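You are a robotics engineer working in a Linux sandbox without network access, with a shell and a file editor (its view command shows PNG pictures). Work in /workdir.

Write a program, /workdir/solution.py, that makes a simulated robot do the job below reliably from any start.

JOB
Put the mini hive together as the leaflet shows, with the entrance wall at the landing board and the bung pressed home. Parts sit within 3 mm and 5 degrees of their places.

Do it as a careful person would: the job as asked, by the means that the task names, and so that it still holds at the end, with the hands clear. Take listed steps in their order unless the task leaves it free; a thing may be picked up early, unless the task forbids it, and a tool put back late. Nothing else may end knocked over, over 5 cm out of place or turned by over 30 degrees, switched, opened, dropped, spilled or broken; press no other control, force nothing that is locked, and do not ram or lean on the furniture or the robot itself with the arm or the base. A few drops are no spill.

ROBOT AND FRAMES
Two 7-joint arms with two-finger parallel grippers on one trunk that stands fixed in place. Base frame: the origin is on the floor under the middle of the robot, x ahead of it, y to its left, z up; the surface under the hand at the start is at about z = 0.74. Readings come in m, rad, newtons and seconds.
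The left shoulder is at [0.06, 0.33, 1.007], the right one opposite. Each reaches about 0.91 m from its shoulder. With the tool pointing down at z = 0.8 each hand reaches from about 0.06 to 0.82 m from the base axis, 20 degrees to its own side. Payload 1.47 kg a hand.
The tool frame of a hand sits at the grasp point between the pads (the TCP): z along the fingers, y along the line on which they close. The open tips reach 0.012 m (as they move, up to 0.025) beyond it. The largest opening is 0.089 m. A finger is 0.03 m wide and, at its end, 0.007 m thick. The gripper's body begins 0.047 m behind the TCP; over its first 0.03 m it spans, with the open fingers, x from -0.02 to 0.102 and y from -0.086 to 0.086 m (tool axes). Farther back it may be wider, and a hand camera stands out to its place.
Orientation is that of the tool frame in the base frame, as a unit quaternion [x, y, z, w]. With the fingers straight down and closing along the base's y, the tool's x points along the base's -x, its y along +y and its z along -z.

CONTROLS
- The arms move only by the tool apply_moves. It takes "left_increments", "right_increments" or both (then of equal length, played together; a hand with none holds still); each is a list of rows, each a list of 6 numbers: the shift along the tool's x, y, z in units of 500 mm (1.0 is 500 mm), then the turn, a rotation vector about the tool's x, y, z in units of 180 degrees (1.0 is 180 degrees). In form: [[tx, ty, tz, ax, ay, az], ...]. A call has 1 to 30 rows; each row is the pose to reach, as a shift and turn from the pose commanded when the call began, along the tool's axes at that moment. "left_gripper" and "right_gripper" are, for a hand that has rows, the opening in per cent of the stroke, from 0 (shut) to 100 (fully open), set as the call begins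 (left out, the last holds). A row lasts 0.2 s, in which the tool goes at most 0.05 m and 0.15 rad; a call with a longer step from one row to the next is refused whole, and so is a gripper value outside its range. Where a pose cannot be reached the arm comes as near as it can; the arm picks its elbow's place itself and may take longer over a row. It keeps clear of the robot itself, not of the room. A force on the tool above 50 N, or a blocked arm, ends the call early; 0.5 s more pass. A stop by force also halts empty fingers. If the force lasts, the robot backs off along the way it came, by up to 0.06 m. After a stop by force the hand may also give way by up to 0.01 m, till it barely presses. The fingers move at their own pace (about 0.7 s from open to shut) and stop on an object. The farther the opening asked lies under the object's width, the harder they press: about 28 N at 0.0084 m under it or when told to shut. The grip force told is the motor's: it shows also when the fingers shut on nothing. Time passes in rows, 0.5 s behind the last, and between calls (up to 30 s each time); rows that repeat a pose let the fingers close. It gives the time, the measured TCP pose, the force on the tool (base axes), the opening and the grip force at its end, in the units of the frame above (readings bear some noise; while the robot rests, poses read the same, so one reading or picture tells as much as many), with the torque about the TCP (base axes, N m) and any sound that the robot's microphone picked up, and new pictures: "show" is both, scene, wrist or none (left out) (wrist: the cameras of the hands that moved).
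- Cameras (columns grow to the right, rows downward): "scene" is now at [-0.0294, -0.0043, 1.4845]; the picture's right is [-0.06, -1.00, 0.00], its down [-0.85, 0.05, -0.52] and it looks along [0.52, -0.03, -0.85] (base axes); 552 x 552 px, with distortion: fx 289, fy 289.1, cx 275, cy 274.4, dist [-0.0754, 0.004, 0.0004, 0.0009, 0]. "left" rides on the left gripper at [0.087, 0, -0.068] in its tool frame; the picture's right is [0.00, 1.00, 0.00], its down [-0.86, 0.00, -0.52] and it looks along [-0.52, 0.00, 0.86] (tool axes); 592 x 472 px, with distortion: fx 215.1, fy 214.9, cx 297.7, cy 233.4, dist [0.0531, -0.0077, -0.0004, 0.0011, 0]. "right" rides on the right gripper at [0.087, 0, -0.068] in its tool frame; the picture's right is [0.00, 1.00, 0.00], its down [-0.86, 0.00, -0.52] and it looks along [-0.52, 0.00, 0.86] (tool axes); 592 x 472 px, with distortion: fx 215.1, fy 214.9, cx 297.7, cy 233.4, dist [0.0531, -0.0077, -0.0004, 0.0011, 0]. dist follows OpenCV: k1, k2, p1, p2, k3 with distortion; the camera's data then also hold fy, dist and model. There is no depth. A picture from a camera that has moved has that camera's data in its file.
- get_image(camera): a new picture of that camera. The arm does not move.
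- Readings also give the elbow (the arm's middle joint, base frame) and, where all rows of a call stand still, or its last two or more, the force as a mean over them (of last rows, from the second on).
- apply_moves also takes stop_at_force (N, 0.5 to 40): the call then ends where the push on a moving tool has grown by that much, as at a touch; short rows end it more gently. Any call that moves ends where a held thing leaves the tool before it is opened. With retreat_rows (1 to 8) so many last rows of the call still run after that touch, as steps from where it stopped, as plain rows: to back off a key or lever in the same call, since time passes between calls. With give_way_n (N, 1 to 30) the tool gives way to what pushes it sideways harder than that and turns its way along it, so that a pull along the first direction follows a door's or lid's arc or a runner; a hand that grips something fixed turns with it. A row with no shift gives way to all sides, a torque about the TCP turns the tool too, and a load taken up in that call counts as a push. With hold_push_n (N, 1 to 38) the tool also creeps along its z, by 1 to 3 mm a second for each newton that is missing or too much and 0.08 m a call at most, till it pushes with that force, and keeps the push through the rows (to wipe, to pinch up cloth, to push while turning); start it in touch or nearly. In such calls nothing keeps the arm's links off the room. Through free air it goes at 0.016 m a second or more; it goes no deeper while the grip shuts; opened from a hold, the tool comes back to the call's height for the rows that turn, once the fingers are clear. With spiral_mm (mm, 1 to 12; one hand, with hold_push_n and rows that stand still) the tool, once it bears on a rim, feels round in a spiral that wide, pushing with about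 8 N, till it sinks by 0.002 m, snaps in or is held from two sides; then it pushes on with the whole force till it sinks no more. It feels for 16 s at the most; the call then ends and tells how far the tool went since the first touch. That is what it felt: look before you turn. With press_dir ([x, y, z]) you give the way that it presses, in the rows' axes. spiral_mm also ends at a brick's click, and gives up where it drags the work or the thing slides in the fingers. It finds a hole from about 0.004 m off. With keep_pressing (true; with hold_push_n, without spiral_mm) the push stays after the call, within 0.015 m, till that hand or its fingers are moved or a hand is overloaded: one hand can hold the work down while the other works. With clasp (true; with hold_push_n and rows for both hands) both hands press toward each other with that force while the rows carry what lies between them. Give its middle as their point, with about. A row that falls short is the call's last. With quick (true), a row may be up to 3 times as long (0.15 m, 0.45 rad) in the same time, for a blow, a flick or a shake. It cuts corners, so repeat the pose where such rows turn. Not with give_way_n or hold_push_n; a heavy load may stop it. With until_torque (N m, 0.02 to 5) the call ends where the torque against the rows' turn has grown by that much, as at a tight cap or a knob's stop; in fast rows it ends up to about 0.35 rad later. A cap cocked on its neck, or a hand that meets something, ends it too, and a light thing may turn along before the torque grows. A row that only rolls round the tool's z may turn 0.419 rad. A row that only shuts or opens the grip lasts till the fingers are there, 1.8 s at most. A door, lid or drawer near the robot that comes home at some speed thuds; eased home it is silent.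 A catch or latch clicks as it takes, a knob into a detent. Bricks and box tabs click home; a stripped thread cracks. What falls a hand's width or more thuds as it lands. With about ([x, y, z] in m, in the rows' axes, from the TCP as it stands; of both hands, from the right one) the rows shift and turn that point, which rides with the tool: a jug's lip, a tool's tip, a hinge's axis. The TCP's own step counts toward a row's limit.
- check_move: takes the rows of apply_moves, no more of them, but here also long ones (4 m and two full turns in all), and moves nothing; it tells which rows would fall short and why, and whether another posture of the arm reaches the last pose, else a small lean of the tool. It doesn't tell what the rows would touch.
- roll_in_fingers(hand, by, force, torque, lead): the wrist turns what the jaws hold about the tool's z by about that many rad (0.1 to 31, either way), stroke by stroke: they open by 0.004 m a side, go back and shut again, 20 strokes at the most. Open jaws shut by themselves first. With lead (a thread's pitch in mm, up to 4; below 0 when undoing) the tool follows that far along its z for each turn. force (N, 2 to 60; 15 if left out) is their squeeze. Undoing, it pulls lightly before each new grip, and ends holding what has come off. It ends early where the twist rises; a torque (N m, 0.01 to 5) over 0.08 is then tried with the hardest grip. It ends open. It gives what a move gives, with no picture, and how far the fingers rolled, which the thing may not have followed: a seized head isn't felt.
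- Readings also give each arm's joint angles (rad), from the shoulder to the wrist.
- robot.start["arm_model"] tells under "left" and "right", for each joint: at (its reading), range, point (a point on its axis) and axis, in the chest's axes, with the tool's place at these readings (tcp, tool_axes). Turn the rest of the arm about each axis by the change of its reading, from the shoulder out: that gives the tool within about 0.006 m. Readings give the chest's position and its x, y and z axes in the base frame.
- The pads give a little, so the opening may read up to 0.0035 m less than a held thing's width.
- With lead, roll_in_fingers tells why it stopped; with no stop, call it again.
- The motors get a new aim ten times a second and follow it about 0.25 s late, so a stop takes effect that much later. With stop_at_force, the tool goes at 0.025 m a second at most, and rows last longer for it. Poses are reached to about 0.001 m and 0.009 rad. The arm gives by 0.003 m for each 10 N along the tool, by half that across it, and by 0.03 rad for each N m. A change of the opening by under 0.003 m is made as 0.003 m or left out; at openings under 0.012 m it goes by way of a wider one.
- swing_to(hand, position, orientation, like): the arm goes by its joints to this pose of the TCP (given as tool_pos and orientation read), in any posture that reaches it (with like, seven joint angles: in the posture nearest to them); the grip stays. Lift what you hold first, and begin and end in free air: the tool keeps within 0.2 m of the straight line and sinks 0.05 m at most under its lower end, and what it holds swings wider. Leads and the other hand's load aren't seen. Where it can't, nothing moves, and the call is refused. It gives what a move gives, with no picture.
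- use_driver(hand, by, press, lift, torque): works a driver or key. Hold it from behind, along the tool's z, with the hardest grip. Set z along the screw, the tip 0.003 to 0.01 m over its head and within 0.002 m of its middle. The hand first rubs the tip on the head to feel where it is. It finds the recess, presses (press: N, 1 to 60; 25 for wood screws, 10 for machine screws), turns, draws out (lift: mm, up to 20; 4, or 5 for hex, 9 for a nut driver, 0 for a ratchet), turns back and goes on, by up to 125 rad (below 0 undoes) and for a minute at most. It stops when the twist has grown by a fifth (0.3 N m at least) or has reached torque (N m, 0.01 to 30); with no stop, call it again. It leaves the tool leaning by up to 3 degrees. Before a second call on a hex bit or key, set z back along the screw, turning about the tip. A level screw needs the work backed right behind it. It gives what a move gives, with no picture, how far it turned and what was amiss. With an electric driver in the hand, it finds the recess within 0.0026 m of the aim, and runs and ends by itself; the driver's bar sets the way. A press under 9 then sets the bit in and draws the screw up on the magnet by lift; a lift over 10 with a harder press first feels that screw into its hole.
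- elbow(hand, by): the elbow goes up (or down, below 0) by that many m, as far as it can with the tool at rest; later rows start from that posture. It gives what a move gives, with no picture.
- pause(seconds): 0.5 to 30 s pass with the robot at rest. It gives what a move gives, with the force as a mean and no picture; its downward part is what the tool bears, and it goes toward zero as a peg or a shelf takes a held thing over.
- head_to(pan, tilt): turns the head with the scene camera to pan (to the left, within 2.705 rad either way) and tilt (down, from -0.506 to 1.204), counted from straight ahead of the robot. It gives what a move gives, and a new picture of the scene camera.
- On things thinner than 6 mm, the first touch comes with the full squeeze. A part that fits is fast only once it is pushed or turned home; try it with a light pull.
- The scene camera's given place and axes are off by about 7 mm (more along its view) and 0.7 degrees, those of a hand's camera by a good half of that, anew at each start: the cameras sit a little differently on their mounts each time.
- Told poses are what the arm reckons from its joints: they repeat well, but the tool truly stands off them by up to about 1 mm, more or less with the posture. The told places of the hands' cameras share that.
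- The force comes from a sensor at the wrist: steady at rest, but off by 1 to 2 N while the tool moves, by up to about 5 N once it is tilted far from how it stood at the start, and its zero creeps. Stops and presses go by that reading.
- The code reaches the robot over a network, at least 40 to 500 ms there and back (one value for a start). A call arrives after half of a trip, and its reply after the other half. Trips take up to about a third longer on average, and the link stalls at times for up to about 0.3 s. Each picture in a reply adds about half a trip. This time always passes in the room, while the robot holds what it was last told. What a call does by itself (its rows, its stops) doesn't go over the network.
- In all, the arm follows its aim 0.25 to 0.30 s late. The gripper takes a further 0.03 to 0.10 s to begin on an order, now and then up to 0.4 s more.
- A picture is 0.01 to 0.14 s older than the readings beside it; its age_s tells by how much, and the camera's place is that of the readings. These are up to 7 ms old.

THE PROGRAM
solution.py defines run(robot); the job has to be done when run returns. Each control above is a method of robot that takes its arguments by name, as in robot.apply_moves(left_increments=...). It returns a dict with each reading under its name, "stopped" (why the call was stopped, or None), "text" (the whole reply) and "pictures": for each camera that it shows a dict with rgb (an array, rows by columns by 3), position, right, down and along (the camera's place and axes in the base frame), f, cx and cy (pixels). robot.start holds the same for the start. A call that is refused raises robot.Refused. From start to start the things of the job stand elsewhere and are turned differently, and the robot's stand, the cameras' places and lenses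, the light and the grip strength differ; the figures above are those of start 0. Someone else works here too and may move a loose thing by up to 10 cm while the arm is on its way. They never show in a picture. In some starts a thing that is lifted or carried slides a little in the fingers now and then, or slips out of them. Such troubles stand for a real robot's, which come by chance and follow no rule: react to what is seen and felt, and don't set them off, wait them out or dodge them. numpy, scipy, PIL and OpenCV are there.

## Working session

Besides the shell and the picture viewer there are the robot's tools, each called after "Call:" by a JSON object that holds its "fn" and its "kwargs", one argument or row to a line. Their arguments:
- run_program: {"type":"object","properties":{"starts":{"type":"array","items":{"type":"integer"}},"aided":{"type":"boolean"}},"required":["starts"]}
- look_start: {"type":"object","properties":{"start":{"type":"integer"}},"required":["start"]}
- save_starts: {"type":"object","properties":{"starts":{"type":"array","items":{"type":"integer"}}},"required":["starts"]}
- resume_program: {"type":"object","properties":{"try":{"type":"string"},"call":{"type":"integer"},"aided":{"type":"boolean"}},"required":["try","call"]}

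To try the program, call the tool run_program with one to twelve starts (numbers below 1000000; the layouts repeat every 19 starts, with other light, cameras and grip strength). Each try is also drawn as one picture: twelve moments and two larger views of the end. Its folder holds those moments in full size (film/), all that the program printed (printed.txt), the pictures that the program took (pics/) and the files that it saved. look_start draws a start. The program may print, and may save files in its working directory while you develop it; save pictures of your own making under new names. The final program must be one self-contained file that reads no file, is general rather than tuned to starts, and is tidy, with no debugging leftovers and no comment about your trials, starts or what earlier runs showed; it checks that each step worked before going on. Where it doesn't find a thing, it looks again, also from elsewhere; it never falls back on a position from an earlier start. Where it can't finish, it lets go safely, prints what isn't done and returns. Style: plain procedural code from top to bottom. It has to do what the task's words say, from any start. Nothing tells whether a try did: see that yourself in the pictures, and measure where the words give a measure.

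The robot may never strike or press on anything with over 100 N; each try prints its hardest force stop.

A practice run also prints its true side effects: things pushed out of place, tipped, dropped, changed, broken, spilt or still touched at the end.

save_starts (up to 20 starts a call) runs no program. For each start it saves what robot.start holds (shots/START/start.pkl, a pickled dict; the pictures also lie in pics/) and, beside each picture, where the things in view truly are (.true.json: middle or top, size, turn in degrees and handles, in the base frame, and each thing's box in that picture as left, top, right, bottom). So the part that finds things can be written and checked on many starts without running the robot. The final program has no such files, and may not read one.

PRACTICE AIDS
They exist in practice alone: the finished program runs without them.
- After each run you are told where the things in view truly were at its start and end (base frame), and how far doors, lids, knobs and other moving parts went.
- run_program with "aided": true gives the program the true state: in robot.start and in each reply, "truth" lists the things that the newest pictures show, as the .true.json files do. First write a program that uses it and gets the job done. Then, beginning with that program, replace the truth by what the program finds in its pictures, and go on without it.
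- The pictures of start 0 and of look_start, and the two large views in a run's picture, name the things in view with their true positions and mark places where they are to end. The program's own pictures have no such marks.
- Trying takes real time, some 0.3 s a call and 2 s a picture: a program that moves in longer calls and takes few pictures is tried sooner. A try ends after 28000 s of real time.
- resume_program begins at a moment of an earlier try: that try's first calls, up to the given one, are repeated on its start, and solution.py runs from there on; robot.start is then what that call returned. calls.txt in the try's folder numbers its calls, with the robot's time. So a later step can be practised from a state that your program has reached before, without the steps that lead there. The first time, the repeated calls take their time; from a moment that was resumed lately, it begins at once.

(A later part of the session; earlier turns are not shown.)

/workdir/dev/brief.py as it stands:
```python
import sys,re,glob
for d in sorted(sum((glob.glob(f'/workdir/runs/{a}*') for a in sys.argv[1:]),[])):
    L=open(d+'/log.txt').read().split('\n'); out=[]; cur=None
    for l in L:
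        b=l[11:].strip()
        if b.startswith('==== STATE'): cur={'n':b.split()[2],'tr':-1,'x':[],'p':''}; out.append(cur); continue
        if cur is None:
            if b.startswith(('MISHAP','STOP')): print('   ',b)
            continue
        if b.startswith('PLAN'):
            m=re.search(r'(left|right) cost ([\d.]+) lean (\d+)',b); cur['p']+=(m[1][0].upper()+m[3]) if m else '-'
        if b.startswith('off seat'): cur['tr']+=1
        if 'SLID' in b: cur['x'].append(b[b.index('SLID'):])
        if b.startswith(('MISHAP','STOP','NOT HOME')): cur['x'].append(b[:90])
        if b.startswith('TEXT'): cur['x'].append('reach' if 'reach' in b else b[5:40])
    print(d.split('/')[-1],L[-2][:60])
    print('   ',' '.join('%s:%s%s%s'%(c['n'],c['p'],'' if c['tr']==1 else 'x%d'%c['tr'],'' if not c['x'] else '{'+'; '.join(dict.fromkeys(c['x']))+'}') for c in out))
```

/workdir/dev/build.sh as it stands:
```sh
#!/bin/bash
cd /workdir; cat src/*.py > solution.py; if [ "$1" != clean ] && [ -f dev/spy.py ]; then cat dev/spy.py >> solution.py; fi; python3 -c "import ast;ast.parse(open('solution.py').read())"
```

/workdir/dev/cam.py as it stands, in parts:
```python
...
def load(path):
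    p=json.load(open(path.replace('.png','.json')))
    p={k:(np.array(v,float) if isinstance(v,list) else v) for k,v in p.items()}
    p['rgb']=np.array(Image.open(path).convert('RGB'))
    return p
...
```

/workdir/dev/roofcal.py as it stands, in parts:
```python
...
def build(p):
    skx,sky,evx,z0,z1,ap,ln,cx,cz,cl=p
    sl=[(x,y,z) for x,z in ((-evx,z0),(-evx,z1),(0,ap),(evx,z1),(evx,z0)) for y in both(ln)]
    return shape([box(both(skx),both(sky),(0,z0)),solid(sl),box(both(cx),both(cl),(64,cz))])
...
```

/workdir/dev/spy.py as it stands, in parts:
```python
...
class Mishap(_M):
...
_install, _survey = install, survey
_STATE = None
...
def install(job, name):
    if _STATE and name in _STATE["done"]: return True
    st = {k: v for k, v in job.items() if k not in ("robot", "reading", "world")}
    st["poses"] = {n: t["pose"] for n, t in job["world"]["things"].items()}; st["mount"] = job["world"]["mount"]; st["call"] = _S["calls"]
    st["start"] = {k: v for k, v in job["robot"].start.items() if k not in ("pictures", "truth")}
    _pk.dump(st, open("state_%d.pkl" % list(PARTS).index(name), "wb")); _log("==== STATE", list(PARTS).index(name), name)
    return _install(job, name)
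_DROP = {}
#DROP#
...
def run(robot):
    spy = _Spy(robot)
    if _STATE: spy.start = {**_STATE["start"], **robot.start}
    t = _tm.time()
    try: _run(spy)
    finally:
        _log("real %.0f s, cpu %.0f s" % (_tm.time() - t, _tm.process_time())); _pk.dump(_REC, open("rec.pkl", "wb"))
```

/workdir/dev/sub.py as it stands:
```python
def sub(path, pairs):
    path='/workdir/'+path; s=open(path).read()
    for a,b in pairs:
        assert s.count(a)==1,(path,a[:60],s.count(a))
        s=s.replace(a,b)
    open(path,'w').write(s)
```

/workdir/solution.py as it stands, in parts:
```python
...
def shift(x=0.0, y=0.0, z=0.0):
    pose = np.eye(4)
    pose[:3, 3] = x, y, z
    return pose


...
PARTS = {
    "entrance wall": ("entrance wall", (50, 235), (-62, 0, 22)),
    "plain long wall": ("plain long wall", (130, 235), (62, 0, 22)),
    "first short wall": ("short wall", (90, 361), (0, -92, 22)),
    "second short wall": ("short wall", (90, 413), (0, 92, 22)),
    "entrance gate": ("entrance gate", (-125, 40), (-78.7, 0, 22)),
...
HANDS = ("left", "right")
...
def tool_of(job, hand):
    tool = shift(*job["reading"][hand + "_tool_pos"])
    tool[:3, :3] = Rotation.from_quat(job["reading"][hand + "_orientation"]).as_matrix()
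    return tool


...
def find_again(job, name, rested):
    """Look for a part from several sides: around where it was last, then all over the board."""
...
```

View /workdir/runs/028_start96/film.png

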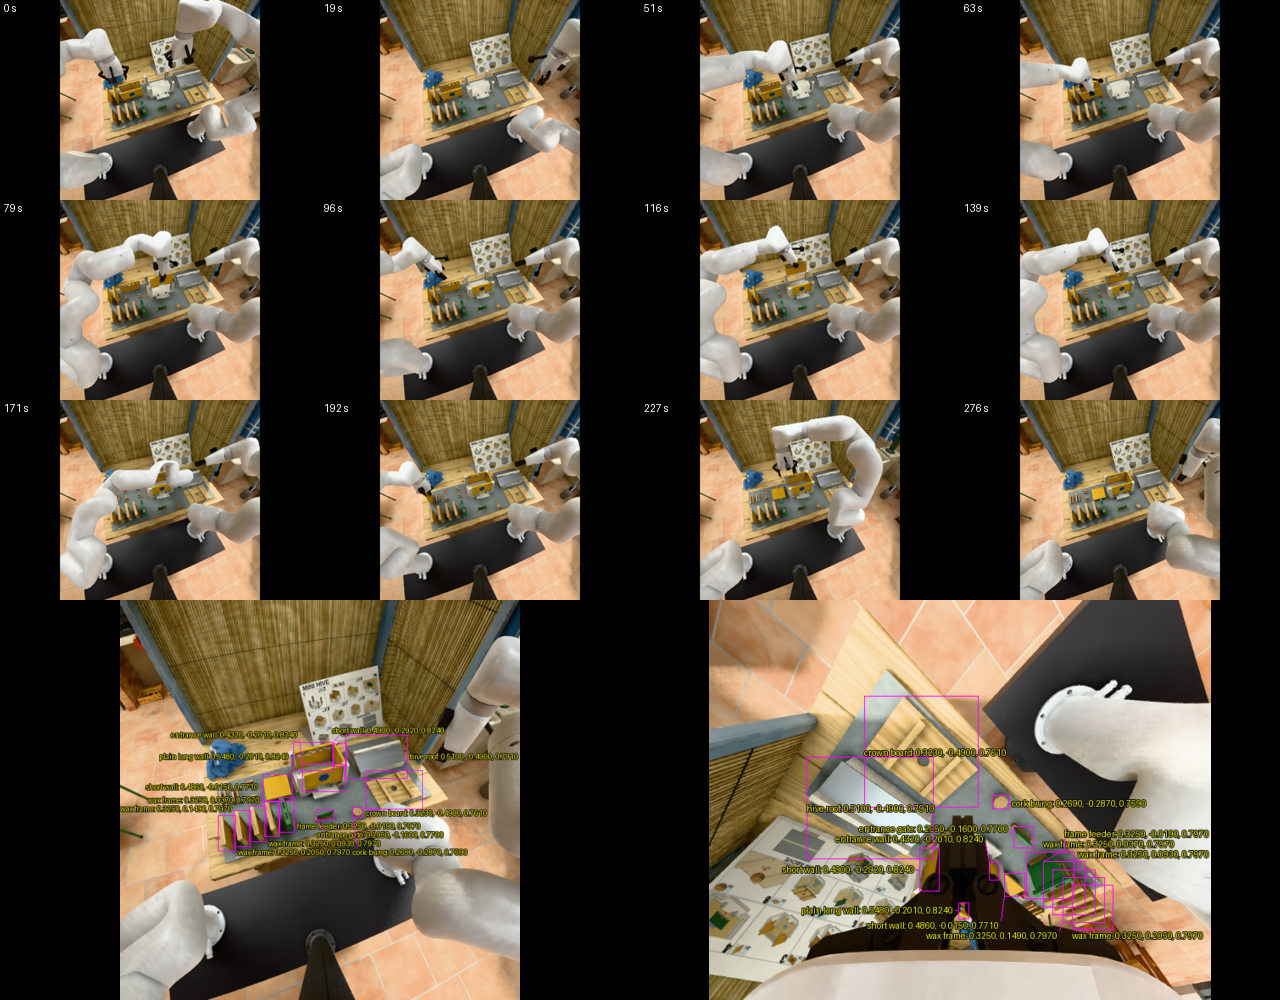

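View /workdir/runs/028_start104/film.png

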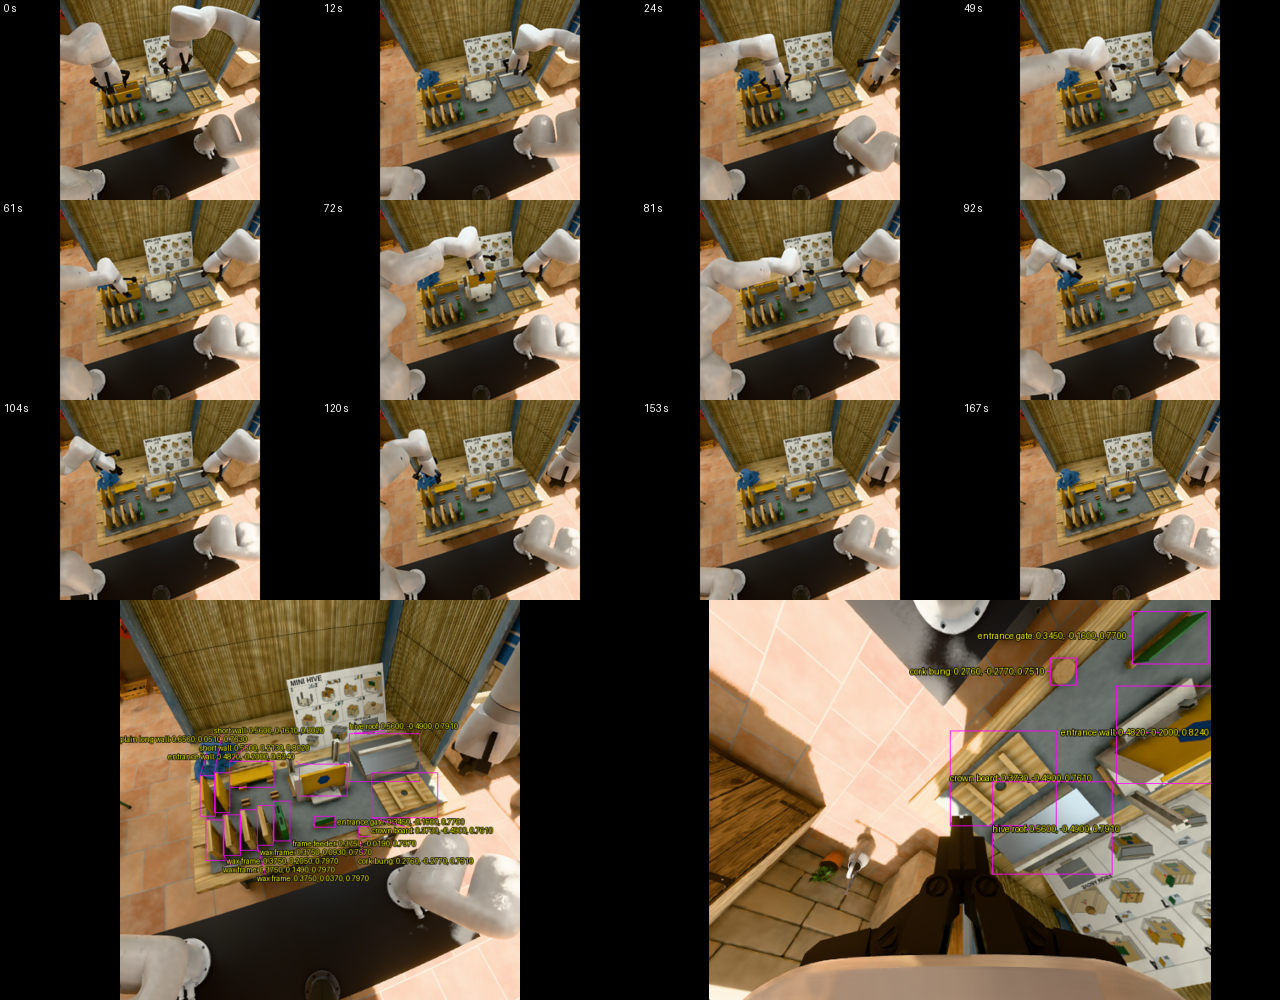

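```bash
cd /workdir; ls runs/028_start96 runs/028_start96/pics | tail -30; tail -25 runs/028_start96/calls.txt | cut -c1-220; tail -22 runs/028_start104/calls.txt | cut -c1-220
```

```text
117_left.json
117_left.png
118_right.json
118_right.png
121_left.json
121_left.png
122_right.json
122_right.png
132_left.json
132_left.png
133_right.json
133_right.png
137_left.json
137_left.png
140_left.json
140_left.png
152_left.json
152_left.png
153_right.json
153_right.png
155_left.json
155_left.png
158_left.json
158_left.png
164_right.json
164_right.png
166_right.json
166_right.png
168_right.json
168_right.png
123 200.6 s apply_moves
124 202.2 s apply_moves
125 203.7 s apply_moves
126 203.8 s get_image
127 204.0 s get_image
128 209.6 s swing_to
129 209.7 s get_image
130 213.0 s apply_moves
131 213.1 s get_image
132 218.3 s apply_moves
133 219.2 s apply_moves
134 220.7 s apply_moves
135 226.6 s swing_to
136 226.7 s get_image
137 229.2 s apply_moves
138 229.3 s get_image
139 235.1 s swing_to
140 235.2 s get_image
141 252.8 s apply_moves
142 254.3 s apply_moves
143 256.7 s apply_moves
144 260.5 s apply_moves
145 263.1 s apply_moves
146 269.7 s apply_moves
147 276.1 s apply_moves
54 96.6 s apply_moves
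55 99.0 s apply_moves
56 100.5 s apply_moves
57 101.7 s apply_moves
58 103.2 s apply_moves
59 104.5 s apply_moves
60 106.1 s apply_moves
61 108.4 s apply_moves
62 109.6 s apply_moves
63 113.3 s apply_moves
64 113.4 s get_image
65 120.1 s swing_to
66 120.2 s get_image
67 126.0 s swing_to
68 126.1 s get_image
69 142.7 s apply_moves
70 144.3 s apply_moves
71 150.0 s apply_moves
72 153.2 s apply_moves
73 155.9 s apply_moves
74 161.4 s apply_moves
75 166.5 s apply_moves
```

```bash
cd /workdir; cp solution.py dev/solution_028_clean.py; dev/build.sh; ls dev; cat dev/sub.py; cat dev/gplan.py; cat dev/resume* dev/state* 2>/dev/null | head -30
```

```text
T.py
acc.py
ba.py
base.py
bplan.py
bplan2.py
brief.py
build.sh
cal0L.npy
cal0R.npy
cal2R.npy
cam.py
col.py
crown.py
dims.py
dims2.py
dims3.py
dims4.py
dr.py
dr2.py
dropbuild.sh
drops.py
ev.py
ex1.py
ex2.py
ex3.py
ex4.py
ex5.py
fp.py
g1.py
g2.py
g3.py
gmap.py
gplan.py
gplan2.py
gplan3.py
gt
gt8.py
hold.py
hold2.py
homes.py
hs.py
kin.py
o1.py
o2.py
ov.py
p2.py
pads.py
pb.py
pb2.py
pb3.py
plantest.py
pm.py
pt.py
pt2.py
rect.py
resume.py
roofcal.py
rp.py
selfc.py
sheet.py
solution_028_clean.py
spy.py
src_015
src_018
src_025
src_027
sub.py
t_kit.py
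t_survey.py
tb.py
tb2.py
tb3.py
tb4.py
tp.py
tt.py
w1.py
def sub(path, pairs):
    path='/workdir/'+path; s=open(path).read()
    for a,b in pairs:
        assert s.count(a)==1,(path,a[:60],s.count(a))
        s=s.replace(a,b)
    open(path,'w').write(s)
from plantest import *
from multiprocessing import Pool
def case(a):
    s,x,y,yaw=a
    job=mkjob(s); w=job['world']; name='entrance gate'
    for n in PARTS:
        if n==name: break
        w['things'][n]['pose']=seats_of(w,n)[0]
    take_turn(job,'left'); b=w['things']['board']['pose']; t0=time.time(); out='%d %s:'%(s,a[1:])
    w['things'][name]['pose']=b@shift(x*MM,y*MM,0.002)@turn(Z*yaw*DEG)@turn(-Y*np.pi/2)@shift(z=-0.02)
    for _ in range(3):
        try: p=make_plan(job,name)
        except Mishap as m: out+=' NONE'; break
        out+=' | %s %s c%.0f'%(p['hand'],'hive' if p['to hive'] else np.round(twist_between(b,p['goal'])[:2]*1e3),p['cost'])
        if p['to hive']: break
        w['things'][name]['pose']=p['goal']
    return out+' %.0fs'%(time.time()-t0)
if __name__=='__main__':
    rng=np.random.default_rng(1)
    C=[(3,-66,27,-170),(3,-76,27,-170)]+[(int(rng.integers(19)),int(rng.uniform(-100,-70)),int(rng.uniform(-40,60)),int(rng.uniform(0,360))) for _ in range(11)]
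    with Pool(2) as P:
        for o in P.imap(case,C): print(o,flush=True)
import sys,base64,pickle,subprocess
subprocess.run(['/workdir/dev/build.sh'])
raw=open(f'/workdir/runs/{sys.argv[1]}/state_{sys.argv[2]}.pkl','rb').read()
s=open('/workdir/solution.py').read().replace('#STATE#','import base64 as _b\n_STATE = _pk.loads(_b.b64decode(%r))'%base64.b64encode(raw))
open('/workdir/solution.py','w').write(s); print('call',pickle.loads(raw)['call'])
```

Call:
{"fn": "run_program", "kwargs": {
  "starts": [96,104],
  "aided": true
}}

```text
start 96: the program ran to its end; ended at 630 s after 422 calls; force stops 0; side effects: none; picture: runs/029_start96/film.png
truly, at the start (base frame, m): entrance wall middle [0.474, 0.035, 0.802], turned -90.0 degrees; short wall middle [0.51, 0.213, 0.802], turned -90.0 degrees; plain long wall middle [0.546, 0.035, 0.802], turned 90.0 degrees; short wall middle [0.51, 0.161, 0.802], turned -90.0 degrees; wax frame middle [0.325, 0.205, 0.797], turned -90.0 degrees; wax frame middle [0.325, 0.149, 0.797], turned -90.0 degrees; wax frame middle [0.325, 0.093, 0.797], turned -90.0 degrees; wax frame middle [0.325, 0.037, 0.797], turned -90.0 degrees; frame feeder middle [0.325, -0.019, 0.797], turned -90.0 degrees; entrance gate middle [0.295, -0.16, 0.77], turned -90.0 degrees; crown board middle [0.323, -0.49, 0.761], turned -90.0 degrees; hive roof middle [0.51, -0.49, 0.791], turned -90.0 degrees; cork bung middle [0.269, -0.287, 0.759], turned 142.0 degrees; hive floor middle [0.471, -0.2, 0.813], turned -90.0 degrees; mini hive work board middle [0.42, -0.2, 0.753], turned -90.0 degrees; little blue t-shirt middle [0.736, 0.183, 0.775], its own corners (two of the hem, then the upper outer ends) [[0.661,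 0.185, 0.742], [0.727, 0.19, 0.741], [0.789, 0.092, 0.741], [0.678, 0.265, 0.741]], the middle of its top edge [0.826, 0.16, 0.742], 21% lying open
truly, at the end (base frame, m): entrance wall middle [0.433, -0.199, 0.824], turned -90.0 degrees; short wall middle [0.491, -0.107, 0.824], turned -90.0 degrees; short wall middle [0.49, -0.291, 0.824], turned -90.0 degrees; entrance gate middle [0.411, -0.2, 0.792], turned -90.0 degrees; hive roof middle [0.49, -0.199, 0.906], turned -90.0 degrees
The hive is built.

start 104: the program ran to its end; ended at 923 s after 638 calls; force stops 0; side effects: none; picture: runs/029_start104/film.png
truly, at the start (base frame, m): entrance wall middle [0.524, 0.035, 0.802], turned -90.0 degrees; short wall middle [0.56, 0.213, 0.802], turned -90.0 degrees; plain long wall middle [0.596, 0.035, 0.802], turned 90.0 degrees; short wall middle [0.56, 0.161, 0.802], turned -90.0 degrees; wax frame middle [0.375, 0.205, 0.797], turned -90.0 degrees; wax frame middle [0.375, 0.149, 0.797], turned -90.0 degrees; wax frame middle [0.375, 0.093, 0.797], turned -90.0 degrees; wax frame middle [0.375, 0.037, 0.797], turned -90.0 degrees; frame feeder middle [0.375, -0.019, 0.797], turned -90.0 degrees; entrance gate middle [0.345, -0.16, 0.77], turned -90.0 degrees; crown board middle [0.373, -0.49, 0.761], turned -90.0 degrees; hive roof middle [0.56, -0.49, 0.791], turned -90.0 degrees; cork bung middle [0.276, -0.277, 0.751], turned -173.0 degrees; hive floor middle [0.521, -0.2, 0.813], turned -90.0 degrees; mini hive work board middle [0.47, -0.2, 0.753], turned -90.0 degrees
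truly, at the end (base frame, m): entrance wall middle [0.483, -0.199, 0.824], turned -90.0 degrees; short wall middle [0.54, -0.108, 0.824], turned -90.0 degrees; short wall middle [0.541, -0.291, 0.824], turned -90.0 degrees; entrance gate middle [0.461, -0.2, 0.792], turned -89.0 degrees; hive roof middle [0.541, -0.2, 0.906], turned -90.0 degrees
Starting over: the left hand was stopped in row 10 (left hand): the held thing left the tool; the commanded pose is now the measured one.
Starting over: the entrance gate does not go in.
The hive is built.
```

```bash
cd /workdir; python3 dev/brief.py 029; cat dev/dropbuild.sh; cat dev/plantest.py | head -70; grep -n "STATE 4" -A75 runs/029_start104/log.txt | cut -c1-170 | grep -v "own\|hive floor" | head -70
```

```text
029_start104  638   923 real 1106 s, cpu 105 s
    0:L12 1:L34 2:L43R12{SLID [-0.4 -0.1 1.7 | 0.08 -1.01 0.04]} 3:L24L12x2{STOP apply_moves stopped in row 10 (left hand): the held thing left the tool; the commande; heard: thud; MISHAP the left hand was stopped in row 10 (left hand): the held thing left the tool; the ; NOT HOME second short wall [4.8 36.5 125.6 | 0.03 0.03 -0.03]; SLID [-1.3 -0.3 -2.8 | 0.02 -0.06 -0.09]} 4:L22L22x16{MISHAP the entrance gate does not go in} 5:L12 6:L12 7:L24 8:L34{SLID [2.7 -0.1 -4.4 | -0.00 0.89 -0.18]} 9:L43 10:R0 11:R22{heard: snap} 12:R0
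029_start96  422   630 real 729 s, cpu 65 s
    0:L0x2 1:L24 2:L43 3:L0 4:L22 5:L0 6:L12 7:L12 8:L24 9:L34 10:R0 11:R14{heard: snap} 12:R0
#!/bin/bash
# usage: dropbuild.sh '{"name": p, ...}'
cd /workdir; dev/build.sh; python3 - "$1" <<'P'
import sys
s=open('/workdir/solution.py').read().replace('#DROP#','_DROP = '+sys.argv[1]); open('/workdir/solution.py','w').write(s)
P
from T import *
import sys
class Fake:
    def __init__(s,job): s.job=job
    def upd(s,h,q):
        j=s.job; T=arm_chain(j,h,q)[0][0]; r=dict(j['reading']); r[h+'_joint angles']=q[0]; r[h+'_tool_pos']=T[:3,3]; r[h+'_orientation']=Rotation.from_matrix(T[:3,:3]).as_quat(); r['stopped']=None; r['text']=''; return r
    def apply_moves(s,**k):
        h='left' if 'left_increments' in k else 'right'; q=np.array(s.job['reading'][h+'_joint angles'])[None]; T0=arm_chain(s.job,h,q)[0][0]
        for row in k[h+'_increments']: q=follow(s.job,h,q,(T0@twist_pose(np.array(row)*np.repeat((0.5,np.pi),3)))[None],6)
        return s.upd(h,q)
    def swing_to(s,hand,position,orientation,like): s.job['swings']+=1; return s.upd(hand,np.array([like]))
def mkjob(s):
    st=pickle.load(open(f'/workdir/shots/{s}/start.pkl','rb'))
    job={'arms':st['arm_model'],'chest':shift(*st['chest position']),'reading':st,'world':W0(s),'post':dict.fromkeys(HANDS),'snapped':False,'done':[],'balked':[],'swings':0}
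    job['robot']=Fake(job); job['aim']={h:tool_of(job,h) for h in HANDS}; return job
if __name__=='__main__':
  for s in map(int,sys.argv[1:]):
    job=mkjob(s); w=job['world']; t=w['truth']['cork bung']
    if t['tilt']>0: w['things']['cork bung']['pose']=shift(*t['centre'])@turn(-Y*t['tilt']*DEG)@shift(z=-0.0095)
    out='%2d %s '%(s,w['things']['board']['pose'][:2,3]); t0=time.time()
    take_turn(job,'left')
    for n in PARTS:
        job['swings']=0
        try: p=make_plan(job,n)
        except Mishap as m: out+=' NONE'; p=None
        if p:
            T=w['things'][n]['pose']@p['tool']; h=p['hand']
            seat=p['goal']; travel(job,h,p['entry'],p['posture']); glide(job,h,at_least(w,seat@p['tool'],0.22))
            out+=' %s%s%.0f/%.0f%s'%(h[0].upper(),'' if job['post'][OTHER[h]]=='watching' else '!',p['cost'],np.degrees(np.arccos(-T[2,2].clip(-1,1))),'s'*job['swings'])
        w['things'][n]['pose']=seats_of(w,n)[0]
    print(out,'%.0fs'%(time.time()-t0),flush=True)
172: 207   343 ==== STATE 4 entrance gate
173- 208   344 PLAN entrance gate left cost 2.5 lean 22 x [-0.9 -0.  -0.4] tcp [-14.   0.  40.]
174- 209   347    swing left
175- 210   347    fit#77 entrance gate q0.97 n36 [-0.2 -0.5 -0.1 | 0.00 0.00 -0.08]
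176- 211   348    fingers 84.0 -> 84.0 F [0.2, 0.2, -0.3]
177- 213   349    fit#78 entrance gate q0.95 n60 [0.8 0.0 -0.1 | 0.00 0.00 -0.32]
178- 215   353    lower free left 0.2 step 5 F [0.2, 0.0, -0.4] M [-0.01, -0.01, 0.0]
179- 216   354    fingers 0.0 -> 70.0 F [0.0, 0.1, -0.3]
183- 221   358    search#81 entrance gate q0.80 n157 [ 447.3 -200.   812.1] yaw 0.6 tilt 5.1 0.8s
184- 221   358    fit#82 entrance gate q0.81 n159 [0.3 0.6 0.6 | -0.09 -0.22 0.13]
185- 221   358    off seat [-14.2 0.2 39.1 | -0.04 0.03 0.02] 
186- 223   361    lower free left 0.1 step 5 F [0.1, 0.0, -0.4] M [0.0, 0.02, 0.0]
190- 225   361    search#85 entrance gate q0.75 n156 [ 460.6 -200.   798.2] yaw 0.6 tilt 5.1 0.6s
191- 225   361    fit#86 entrance gate q0.78 n157 [0.1 0.6 0.5 | -0.07 -0.11 0.13]
192- 225   361    off seat [-0.6 0.1 25.1 | -0.02 0.18 0.06] 
193- 228   367    lower TOUCH left 4.6 step 1 F [0.8, -0.1, 0.4] M [0.0, -0.03, -0.09]
197- 231   368    search#89 entrance gate q0.79 n157 [ 462.7 -199.8  796.8] yaw 0.6 tilt 1.8 0.6s
198- 231   368    fit#90 entrance gate q0.78 n157 [0.2 0.6 0.5 | -0.08 -0.14 0.14]
199- 231   368    off seat [0.6 0.1 24.6 | -0.00 0.18 0.06] 
200- 236   375    lower TOUCH left 4.4 step 1 F [0.6, -0.2, 0.5] M [0.03, -0.01, -0.12]
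204- 239   376    search#93 entrance gate q0.79 n157 [ 462.5 -199.2  797. ] yaw 0.6 tilt 2.0 0.6s
205- 239   376    fit#94 entrance gate q0.76 n157 [0.1 0.6 0.5 | -0.09 -0.13 0.14]
206- 239   376    off seat [0.5 0.7 24.9 | -0.01 0.22 0.06] 
207- 243   382    lower TOUCH left 4.8 step 1 F [0.1, 0.5, 0.3] M [-0.01, -0.04, -0.02]
211- 246   383    search#97 entrance gate q0.67 n159 [ 461.2 -200.5  796.5] yaw 0.5 tilt 5.9 0.6s
212- 246   383    fit#98 entrance gate q0.77 n157 [0.2 0.6 0.5 | -0.11 -0.15 0.13]
213- 246   383    off seat [0.3 -0.3 25.2 | -0.00 0.23 0.06] 
214- 256   396    lower TOUCH left 5.8 step 1 F [-0.4, 0.3, 0.4] M [-0.01, -0.05, -0.01]
218- 259   397    search#101 entrance gate q0.80 n157 [ 461.3 -200.5  796.8] yaw 0.6 tilt 1.6 0.5s
219- 259   397    fit#102 entrance gate q0.79 n157 [0.0 0.6 0.5 | -0.10 -0.08 0.14]
220- 259   397    off seat [-0.8 -0.6 25.0 | 0.02 0.32 0.08] 
221- 265   405    lower TOUCH left 4.8 step 1 F [0.5, 0.0, 0.7] M [0.0, -0.01, -0.07]
225- 268   406    search#105 entrance gate q0.79 n158 [ 462.5 -198.5  797.1] yaw 0.6 tilt 2.0 0.5s
226- 268   406    fit#106 entrance gate q0.77 n157 [0.2 0.6 0.6 | -0.06 -0.16 0.13]
227- 268   406    off seat [0.5 1.3 24.8 | -0.04 -0.11 0.05] 
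228- 276   416    lower TOUCH left 5.2 step 1 F [0.1, 0.3, 0.5] M [-0.06, 0.0, -0.03]
232- 279   417    search#109 entrance gate q0.79 n157 [ 461.9 -201.   796.9] yaw 0.6 tilt 1.7 0.6s
233- 279   417    fit#110 entrance gate q0.78 n158 [0.1 0.4 0.5 | -0.09 -0.11 0.10]
234- 279   417    off seat [-0.2 -0.8 25.1 | -0.18 0.20 0.12] 
235- 289   430    lower TOUCH left 4.4 step 1 F [0.2, -0.2, 0.0] M [0.04, 0.01, -0.05]
239- 292   430    search#113 entrance gate q0.81 n157 [ 463.1 -199.3  797.2] yaw 0.6 tilt 2.1 0.6s
240- 292   430    fit#114 entrance gate q0.78 n158 [0.2 0.4 0.6 | -0.09 -0.16 0.08]
241- 292   430    off seat [1.0 0.9 25.1 | -0.17 0.17 0.13] 
242- 297   438    lower TOUCH left 5.7 step 1 F [0.3, -0.3, 0.3] M [0.04, 0.01, 0.0]
246- 300   439    search#117 entrance gate q0.81 n151 [ 461.6 -201.3  796.6] yaw 0.6 tilt 1.8 0.5s
247- 300   439    fit#118 entrance gate q0.79 n151 [-0.0 0.2 0.5 | -0.12 -0.07 0.08]
```

```bash
cd /workdir; cat > dev/lost.py <<'E'
# usage: lost.py RUN STATE_INDEX x y z [stop]   (the part was lost about there; the resumed program first looks for it)
import sys,base64,pickle,subprocess
subprocess.run(['/workdir/dev/build.sh'])
st=pickle.load(open(f'/workdir/runs/{sys.argv[1]}/state_{sys.argv[2]}.pkl','rb'))
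st['lost']=[float(v) for v in sys.argv[3:6]]; st['only']=int(sys.argv[6]) if len(sys.argv)>6 else 99
s=open('/workdir/solution.py').read().replace('#STATE#','import base64 as _b\n_STATE = _pk.loads(_b.b64decode(%r))'%base64.b64encode(pickle.dumps(st)))
open('/workdir/solution.py','w').write(s)
E
python3 - <<'E'
import sys; sys.path.insert(0,'/workdir/dev')
from sub import sub
sub('dev/spy.py',[('''    st = {k: v for k, v in job.items() if k not in''','''    if _STATE and "lost" in _STATE:
        part = job["world"]["things"][name]; rested = part["pose"]; part["pose"] = shift(*_STATE.pop("lost")); job["aim"] = {h: tool_of(job, h) for h in HANDS}; job["post"] = dict.fromkeys(HANDS, "working")
        find_again(job, name, rested); _S["first"] = list(PARTS).index(name)
    _stop = _STATE and list(PARTS).index(name) - _S.get("first", 0) >= _STATE.get("only", 99)
    st = {k: v for k, v in job.items() if k not in'''),
('''    return _install(job, name)
''','''    if _stop: raise Mishap("enough")
    return _install(job, name)
''')])
E
python3 dev/lost.py 029_start96 3 0.5 0.05 0.9 0; sed -n 115,128p runs/028_start96/calls.txt
```

```text
115 188.2 s apply_moves
116 188.3 s get_image
117 189.3 s apply_moves
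118 192.0 s apply_moves
119 193.3 s apply_moves
120 194.5 s apply_moves
121 196.2 s apply_moves
122 199.3 s apply_moves
123 200.6 s apply_moves
124 202.2 s apply_moves
125 203.7 s apply_moves
126 203.8 s get_image
127 204.0 s get_image
128 209.6 s swing_to
```

Call:
{"fn": "resume_program", "kwargs": {
  "try": "028_start96",
  "call": 125,
  "aided": true
}}

```text
start 96: the program ran to its end; ended at 284 s after 17 calls; force stops 0; side effects: none; picture: runs/030_start96/film.png
truly, at the start (base frame, m): entrance wall middle [0.474, 0.035, 0.802], turned -90.0 degrees; short wall middle [0.51, 0.213, 0.802], turned -90.0 degrees; plain long wall middle [0.546, 0.035, 0.802], turned 90.0 degrees; short wall middle [0.51, 0.161, 0.802], turned -90.0 degrees; wax frame middle [0.325, 0.205, 0.797], turned -90.0 degrees; wax frame middle [0.325, 0.149, 0.797], turned -90.0 degrees; wax frame middle [0.325, 0.093, 0.797], turned -90.0 degrees; wax frame middle [0.325, 0.037, 0.797], turned -90.0 degrees; frame feeder middle [0.325, -0.019, 0.797], turned -90.0 degrees; entrance gate middle [0.295, -0.16, 0.77], turned -90.0 degrees; crown board middle [0.323, -0.49, 0.761], turned -90.0 degrees; hive roof middle [0.51, -0.49, 0.791], turned -90.0 degrees; cork bung middle [0.269, -0.287, 0.759], turned 142.0 degrees; hive floor middle [0.471, -0.2, 0.813], turned -90.0 degrees; mini hive work board middle [0.42, -0.2, 0.753], turned -90.0 degrees; little blue t-shirt middle [0.736, 0.183, 0.775], its own corners (two of the hem, then the upper outer ends) [[0.661, 0.185, 0.742], [0.727, 0.19, 0.741], [0.789, 0.092, 0.741], [0.678, 0.265, 0.741]], the middle of its top edge [0.826, 0.16, 0.742], 21% lying open
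truly, at the end (base frame, m): entrance wall middle [0.432, -0.201, 0.824], turned -90.0 degrees; short wall middle [0.486, -0.015, 0.771], turned -3.0 degrees; plain long wall middle [0.548, -0.201, 0.824], turned 90.0 degrees; short wall middle [0.49, -0.292, 0.824], turned -90.0 degrees; wax frame middle [0.325, 0.205, 0.797], turned -90.0 degrees; wax frame middle [0.325, 0.149, 0.797], turned -90.0 degrees; wax frame middle [0.325, 0.093, 0.797], turned -90.0 degrees; wax frame middle [0.325, 0.037, 0.797], turned -90.0 degrees; frame feeder middle [0.325, -0.019, 0.797], turned -90.0 degrees; entrance gate middle [0.295, -0.16, 0.77], turned -90.0 degrees; crown board middle [0.323, -0.49, 0.761], turned -90.0 degrees; hive roof middle [0.51, -0.49, 0.791], turned -90.0 degrees; cork bung middle [0.269, -0.287, 0.759], turned 142.0 degrees
Stopped: enough. Not put in: second short wall, entrance gate, first wax frame, second wax frame, third wax frame, fourth wax frame, frame feeder, crown board, cork bung, hive roof.
```

```bash
cd /workdir; cat runs/030_start96/log.txt | cut -c1-200; ls runs/030_start96 runs/030_start96/pics; python3 - <<'E'
from PIL import Image
import glob
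f=sorted(glob.glob('/workdir/runs/030_start96/pics/*.png'))[-3:]
ims=[Image.open(x) for x in f]
o=Image.new('RGB',(sum(i.width for i in ims),ims[0].height)); x=0
for i in ims: o.paste(i,(x,0)); x+=i.width
o.save('/workdir/dev/v.png')
E
```

```text
 125   220    TUMBLED#0 second short wall q0.48 n163 [481.5 -45.4 798. ] yaw 2.1 tilt 7.7 18.6s TRUE short wall [ -4.5 -30.4  27. ] 90
 130   255    swing right
 132   260    swing right
 133   260    TUMBLED#1 second short wall q0.79 n88 [ 342.7 -489.6  753.2] yaw 90.1 tilt 71.5 21.5s TRUE crown board [19.7  0.4 -7.8] 0
 133   260 ==== STATE 3 second short wall
 133   260 MISHAP enough
 134   284 real 95 s, cpu 43 s
runs/030_start96:
calls.txt
film
film.png
log.txt
pics
printed.txt
rec.pkl
solution.py
state_3.pkl

runs/030_start96/pics:
157_left.json
157_left.png
159_left.json
159_left.png
161_left.json
161_left.png
166_right.json
166_right.png
168_right.json
168_right.png
171_right.json
171_right.png
```

View /workdir/dev/v.png

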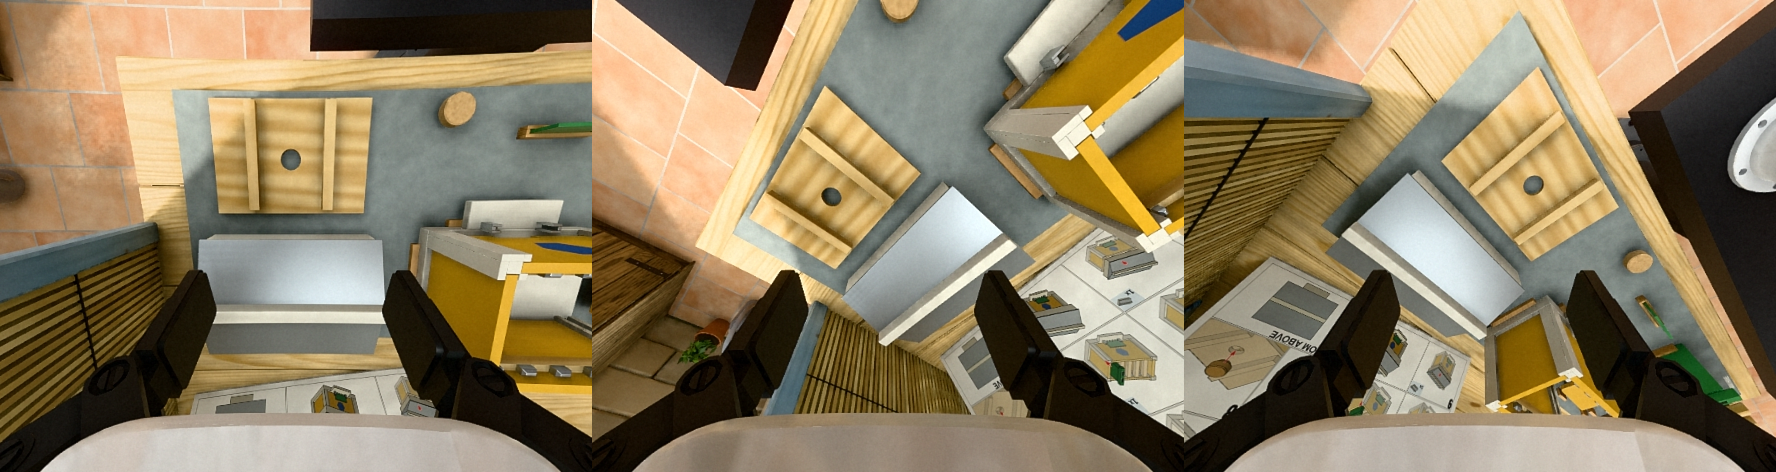

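```bash
cd /workdir; python3 - <<'E'
from PIL import Image
import glob
f=sorted(glob.glob('/workdir/runs/030_start96/pics/*.png'))[:3]
ims=[Image.open(x) for x in f]
o=Image.new('RGB',(sum(i.width for i in ims),ims[0].height)); x=0
for i in ims: o.paste(i,(x,0)); x+=i.width
o.save('/workdir/dev/v.png')
E
cat dev/T.py | head -60; cat dev/tb4.py; cat dev/drops.py
```

```text
import glob,json,sys,pickle,time
import numpy as np
exec(''.join(open(f).read() for f in sorted(glob.glob('/workdir/src/*.py'))))
from cam import load
from PIL import Image, ImageDraw
np.set_printoptions(precision=2,suppress=True,linewidth=170)
CAMT=np.eye(4); CAMT[:3,:3]=np.array([[0,1,0],[-0.8557,0,-0.5175],[-0.5175,0,0.8557]]).T; CAMT[:3,3]=0.087,0,-0.068
def V(path,opening=0.0888):
    cam=path.split('_')[-1][:-4]; v=new_view(load(path),cam); v['path']=path
    if cam!='scene': v['blockers']=[(gripper_solids(opening),v['told']@np.linalg.inv(CAMT))]
    return v
def W0(start):
    t={x['name']:x for x in json.load(open(f'/workdir/shots/{start%19}/pics/000_scene.true.json'))['things']}
    b=shift(*t['mini hive work board']['centre'][:2],0.75)
    th={'board':b,'hive floor':b@JIG}
    w={'things':{k:{'shape':SHAPES[k],'pose':p} for k,p in th.items()},'mount':{c:np.eye(4) for c in ('left','right','scene')},'truth':t}
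    for n,(kind,h,_) in PARTS.items():
        p=b@shift(h[0]*MM,h[1]*MM,0) if h else shift(*t[n]['centre'][:2],t[n]['foot_top_z'][0])@turn(Z*(t[n]['yaw']+90)*DEG)
        w['things'][n]={'shape':SHAPES[kind],'pose':p}
    return w
def overlay(w,v,names=None,s=2,crop=None,gamma=0.7,flip=True):
    im=(255*(v['image']/255)**gamma).astype(np.uint8); H,Wd=im.shape[:2]
    I=Image.fromarray(im).resize((Wd*s,H*s),Image.BICUBIC); d=ImageDraw.Draw(I)
    for n in names or w['things']:
        m=measure(w,v,n,3)
        if not m: continue
        off,wt,P,_=misfit(w,m,1.5); uv=(project(v,eye_of(w,v),P)+0.5)*s-0.5
        for (x,y),k in zip(uv,wt): d.rectangle([x-0.5,y-0.5,x+0.5,y+0.5],fill=(0,255,255) if k>0.4 else (255,0,0))
    if crop: I=I.crop([c*s for c in crop])
    return I.rotate(180) if flip and v['camera']!='scene' else I
def sheet(ims,cols,out='/tmp/a.png'):
    w=max(i.width for i in ims);h=max(i.height for i in ims)
    Wd=Image.new('RGB',(w*min(cols,len(ims)),h*((len(ims)+cols-1)//cols)))
    for i,im in enumerate(ims): Wd.paste(im,((i%cols)*w,(i//cols)*h))
    Wd.save(out)
def tw(a,b): t=twist_between(a,b); return np.r_[t[:3]/MM,t[3:]/DEG]
def rectify(w,v,pose,o,ax,ay,nx,ny,s=10,g=0.7):
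    u,t=np.meshgrid(np.arange(nx*s)/s,np.arange(ny*s)/s); P=(np.array(o)+u[...,None]*ax+t[...,None]*ay)*MM
    px=project(v,eye_of(w,v),placed(pose,P)).astype(np.float32); im=cv2.remap(v['image'],px[...,0],px[...,1],cv2.INTER_CUBIC).clip(0,255)
    I=Image.fromarray((255*(im/im.max())**g).astype(np.uint8)); d=ImageDraw.Draw(I)
    for k in range(0,nx): d.line([k*s,0,k*s,16 if k%10==0 else 9 if k%5==0 else 4],fill='red')
    for k in range(0,ny): d.line([0,k*s,16 if k%10==0 else 9 if k%5==0 else 4,k*s],fill='red')
    return I
from ov import *
for a in sys.argv[1:]:
    run,ks=a.split(':'); R=rec(run)
    for k in map(int,ks.split(',')):
        w,vs,n=getw(run,k,R); t0=time.time(); b=w['things']['board']['pose']; p0=w['things']['cork bung']['pose']
        ok=locate(w,vs,'cork bung',*((b,(0.24,0.5,0)) if len(vs)==4 else (p0,(0.13,0.13,0)))); p=w['things']['cork bung']['pose']; t1=time.time()-t0
        r=find_bung_tilt(w,vs)
        print(run,k,len(vs),ok,'q%.2f n%d'%r,(placed(p,np.array([0,0,0.0095]))*1e3).round(1),'tilt %.0f dir %.0f'%(np.degrees(np.arccos(min(1,p[2,2]))),np.degrees(np.arctan2(p[1,2],p[0,2]))),'%.1fs'%t1)

def install(job, name):
    rng = _S.setdefault("rng", np.random.default_rng(int(abs(job["robot"].start["left_tool_pos"][0]) * 1e4)))
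    world = job["world"]
    if name in ("cork bung",): return
    try:
        plan = make_plan(job, name); hand = plan["hand"]
        take(job, name, plan)
        here = job["aim"][hand]; to = at_least(world, seat_of(job, name, plan), carry_height(name)) @ plan["tool"]
        if rng.random() < 0.6:
            down = rng.uniform(0.2, 0.4) * carry_height(name); glide(job, hand, raised(here, -down)); how = "lift %.0f" % ((carry_height(name) - down) / MM)
        else:
            d = rng.uniform(0.02, 0.1); glide(job, hand, between(here[None], to[None], min(1, d / np.linalg.norm((to - here)[:3, 3])))[0]); how = "traverse %.0f" % (d / MM)
        set_fingers(job, hand, plan["width"] + 0.002)
        job["robot"].pause(seconds=1.5)
        set_fingers(job, hand, FULL_OPENING); rise(job, hand)
        spot = plan["origin"]
        views = [v for v in (look_at(job, hand, spot[:3, 3], heading, slant) for heading, slant in ((0, 12), (-50, 28), (50, 28))) if v]
        _rec(world, views, [name])
        _log("DROP#%d" % (len(_REC) - 1), name, how)
        if name != "crown board": world["things"].pop(name)
    except _M as e:
        _log("SKIP", name, e)
        for h in HANDS:
            if job["post"][h] == "working": set_fingers(job, h, FULL_OPENING); rise(job, h)
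        if name != "crown board": world["things"].pop(name)
def view_hive(*a): return []
def watch(job, hand): park(job, hand)
```

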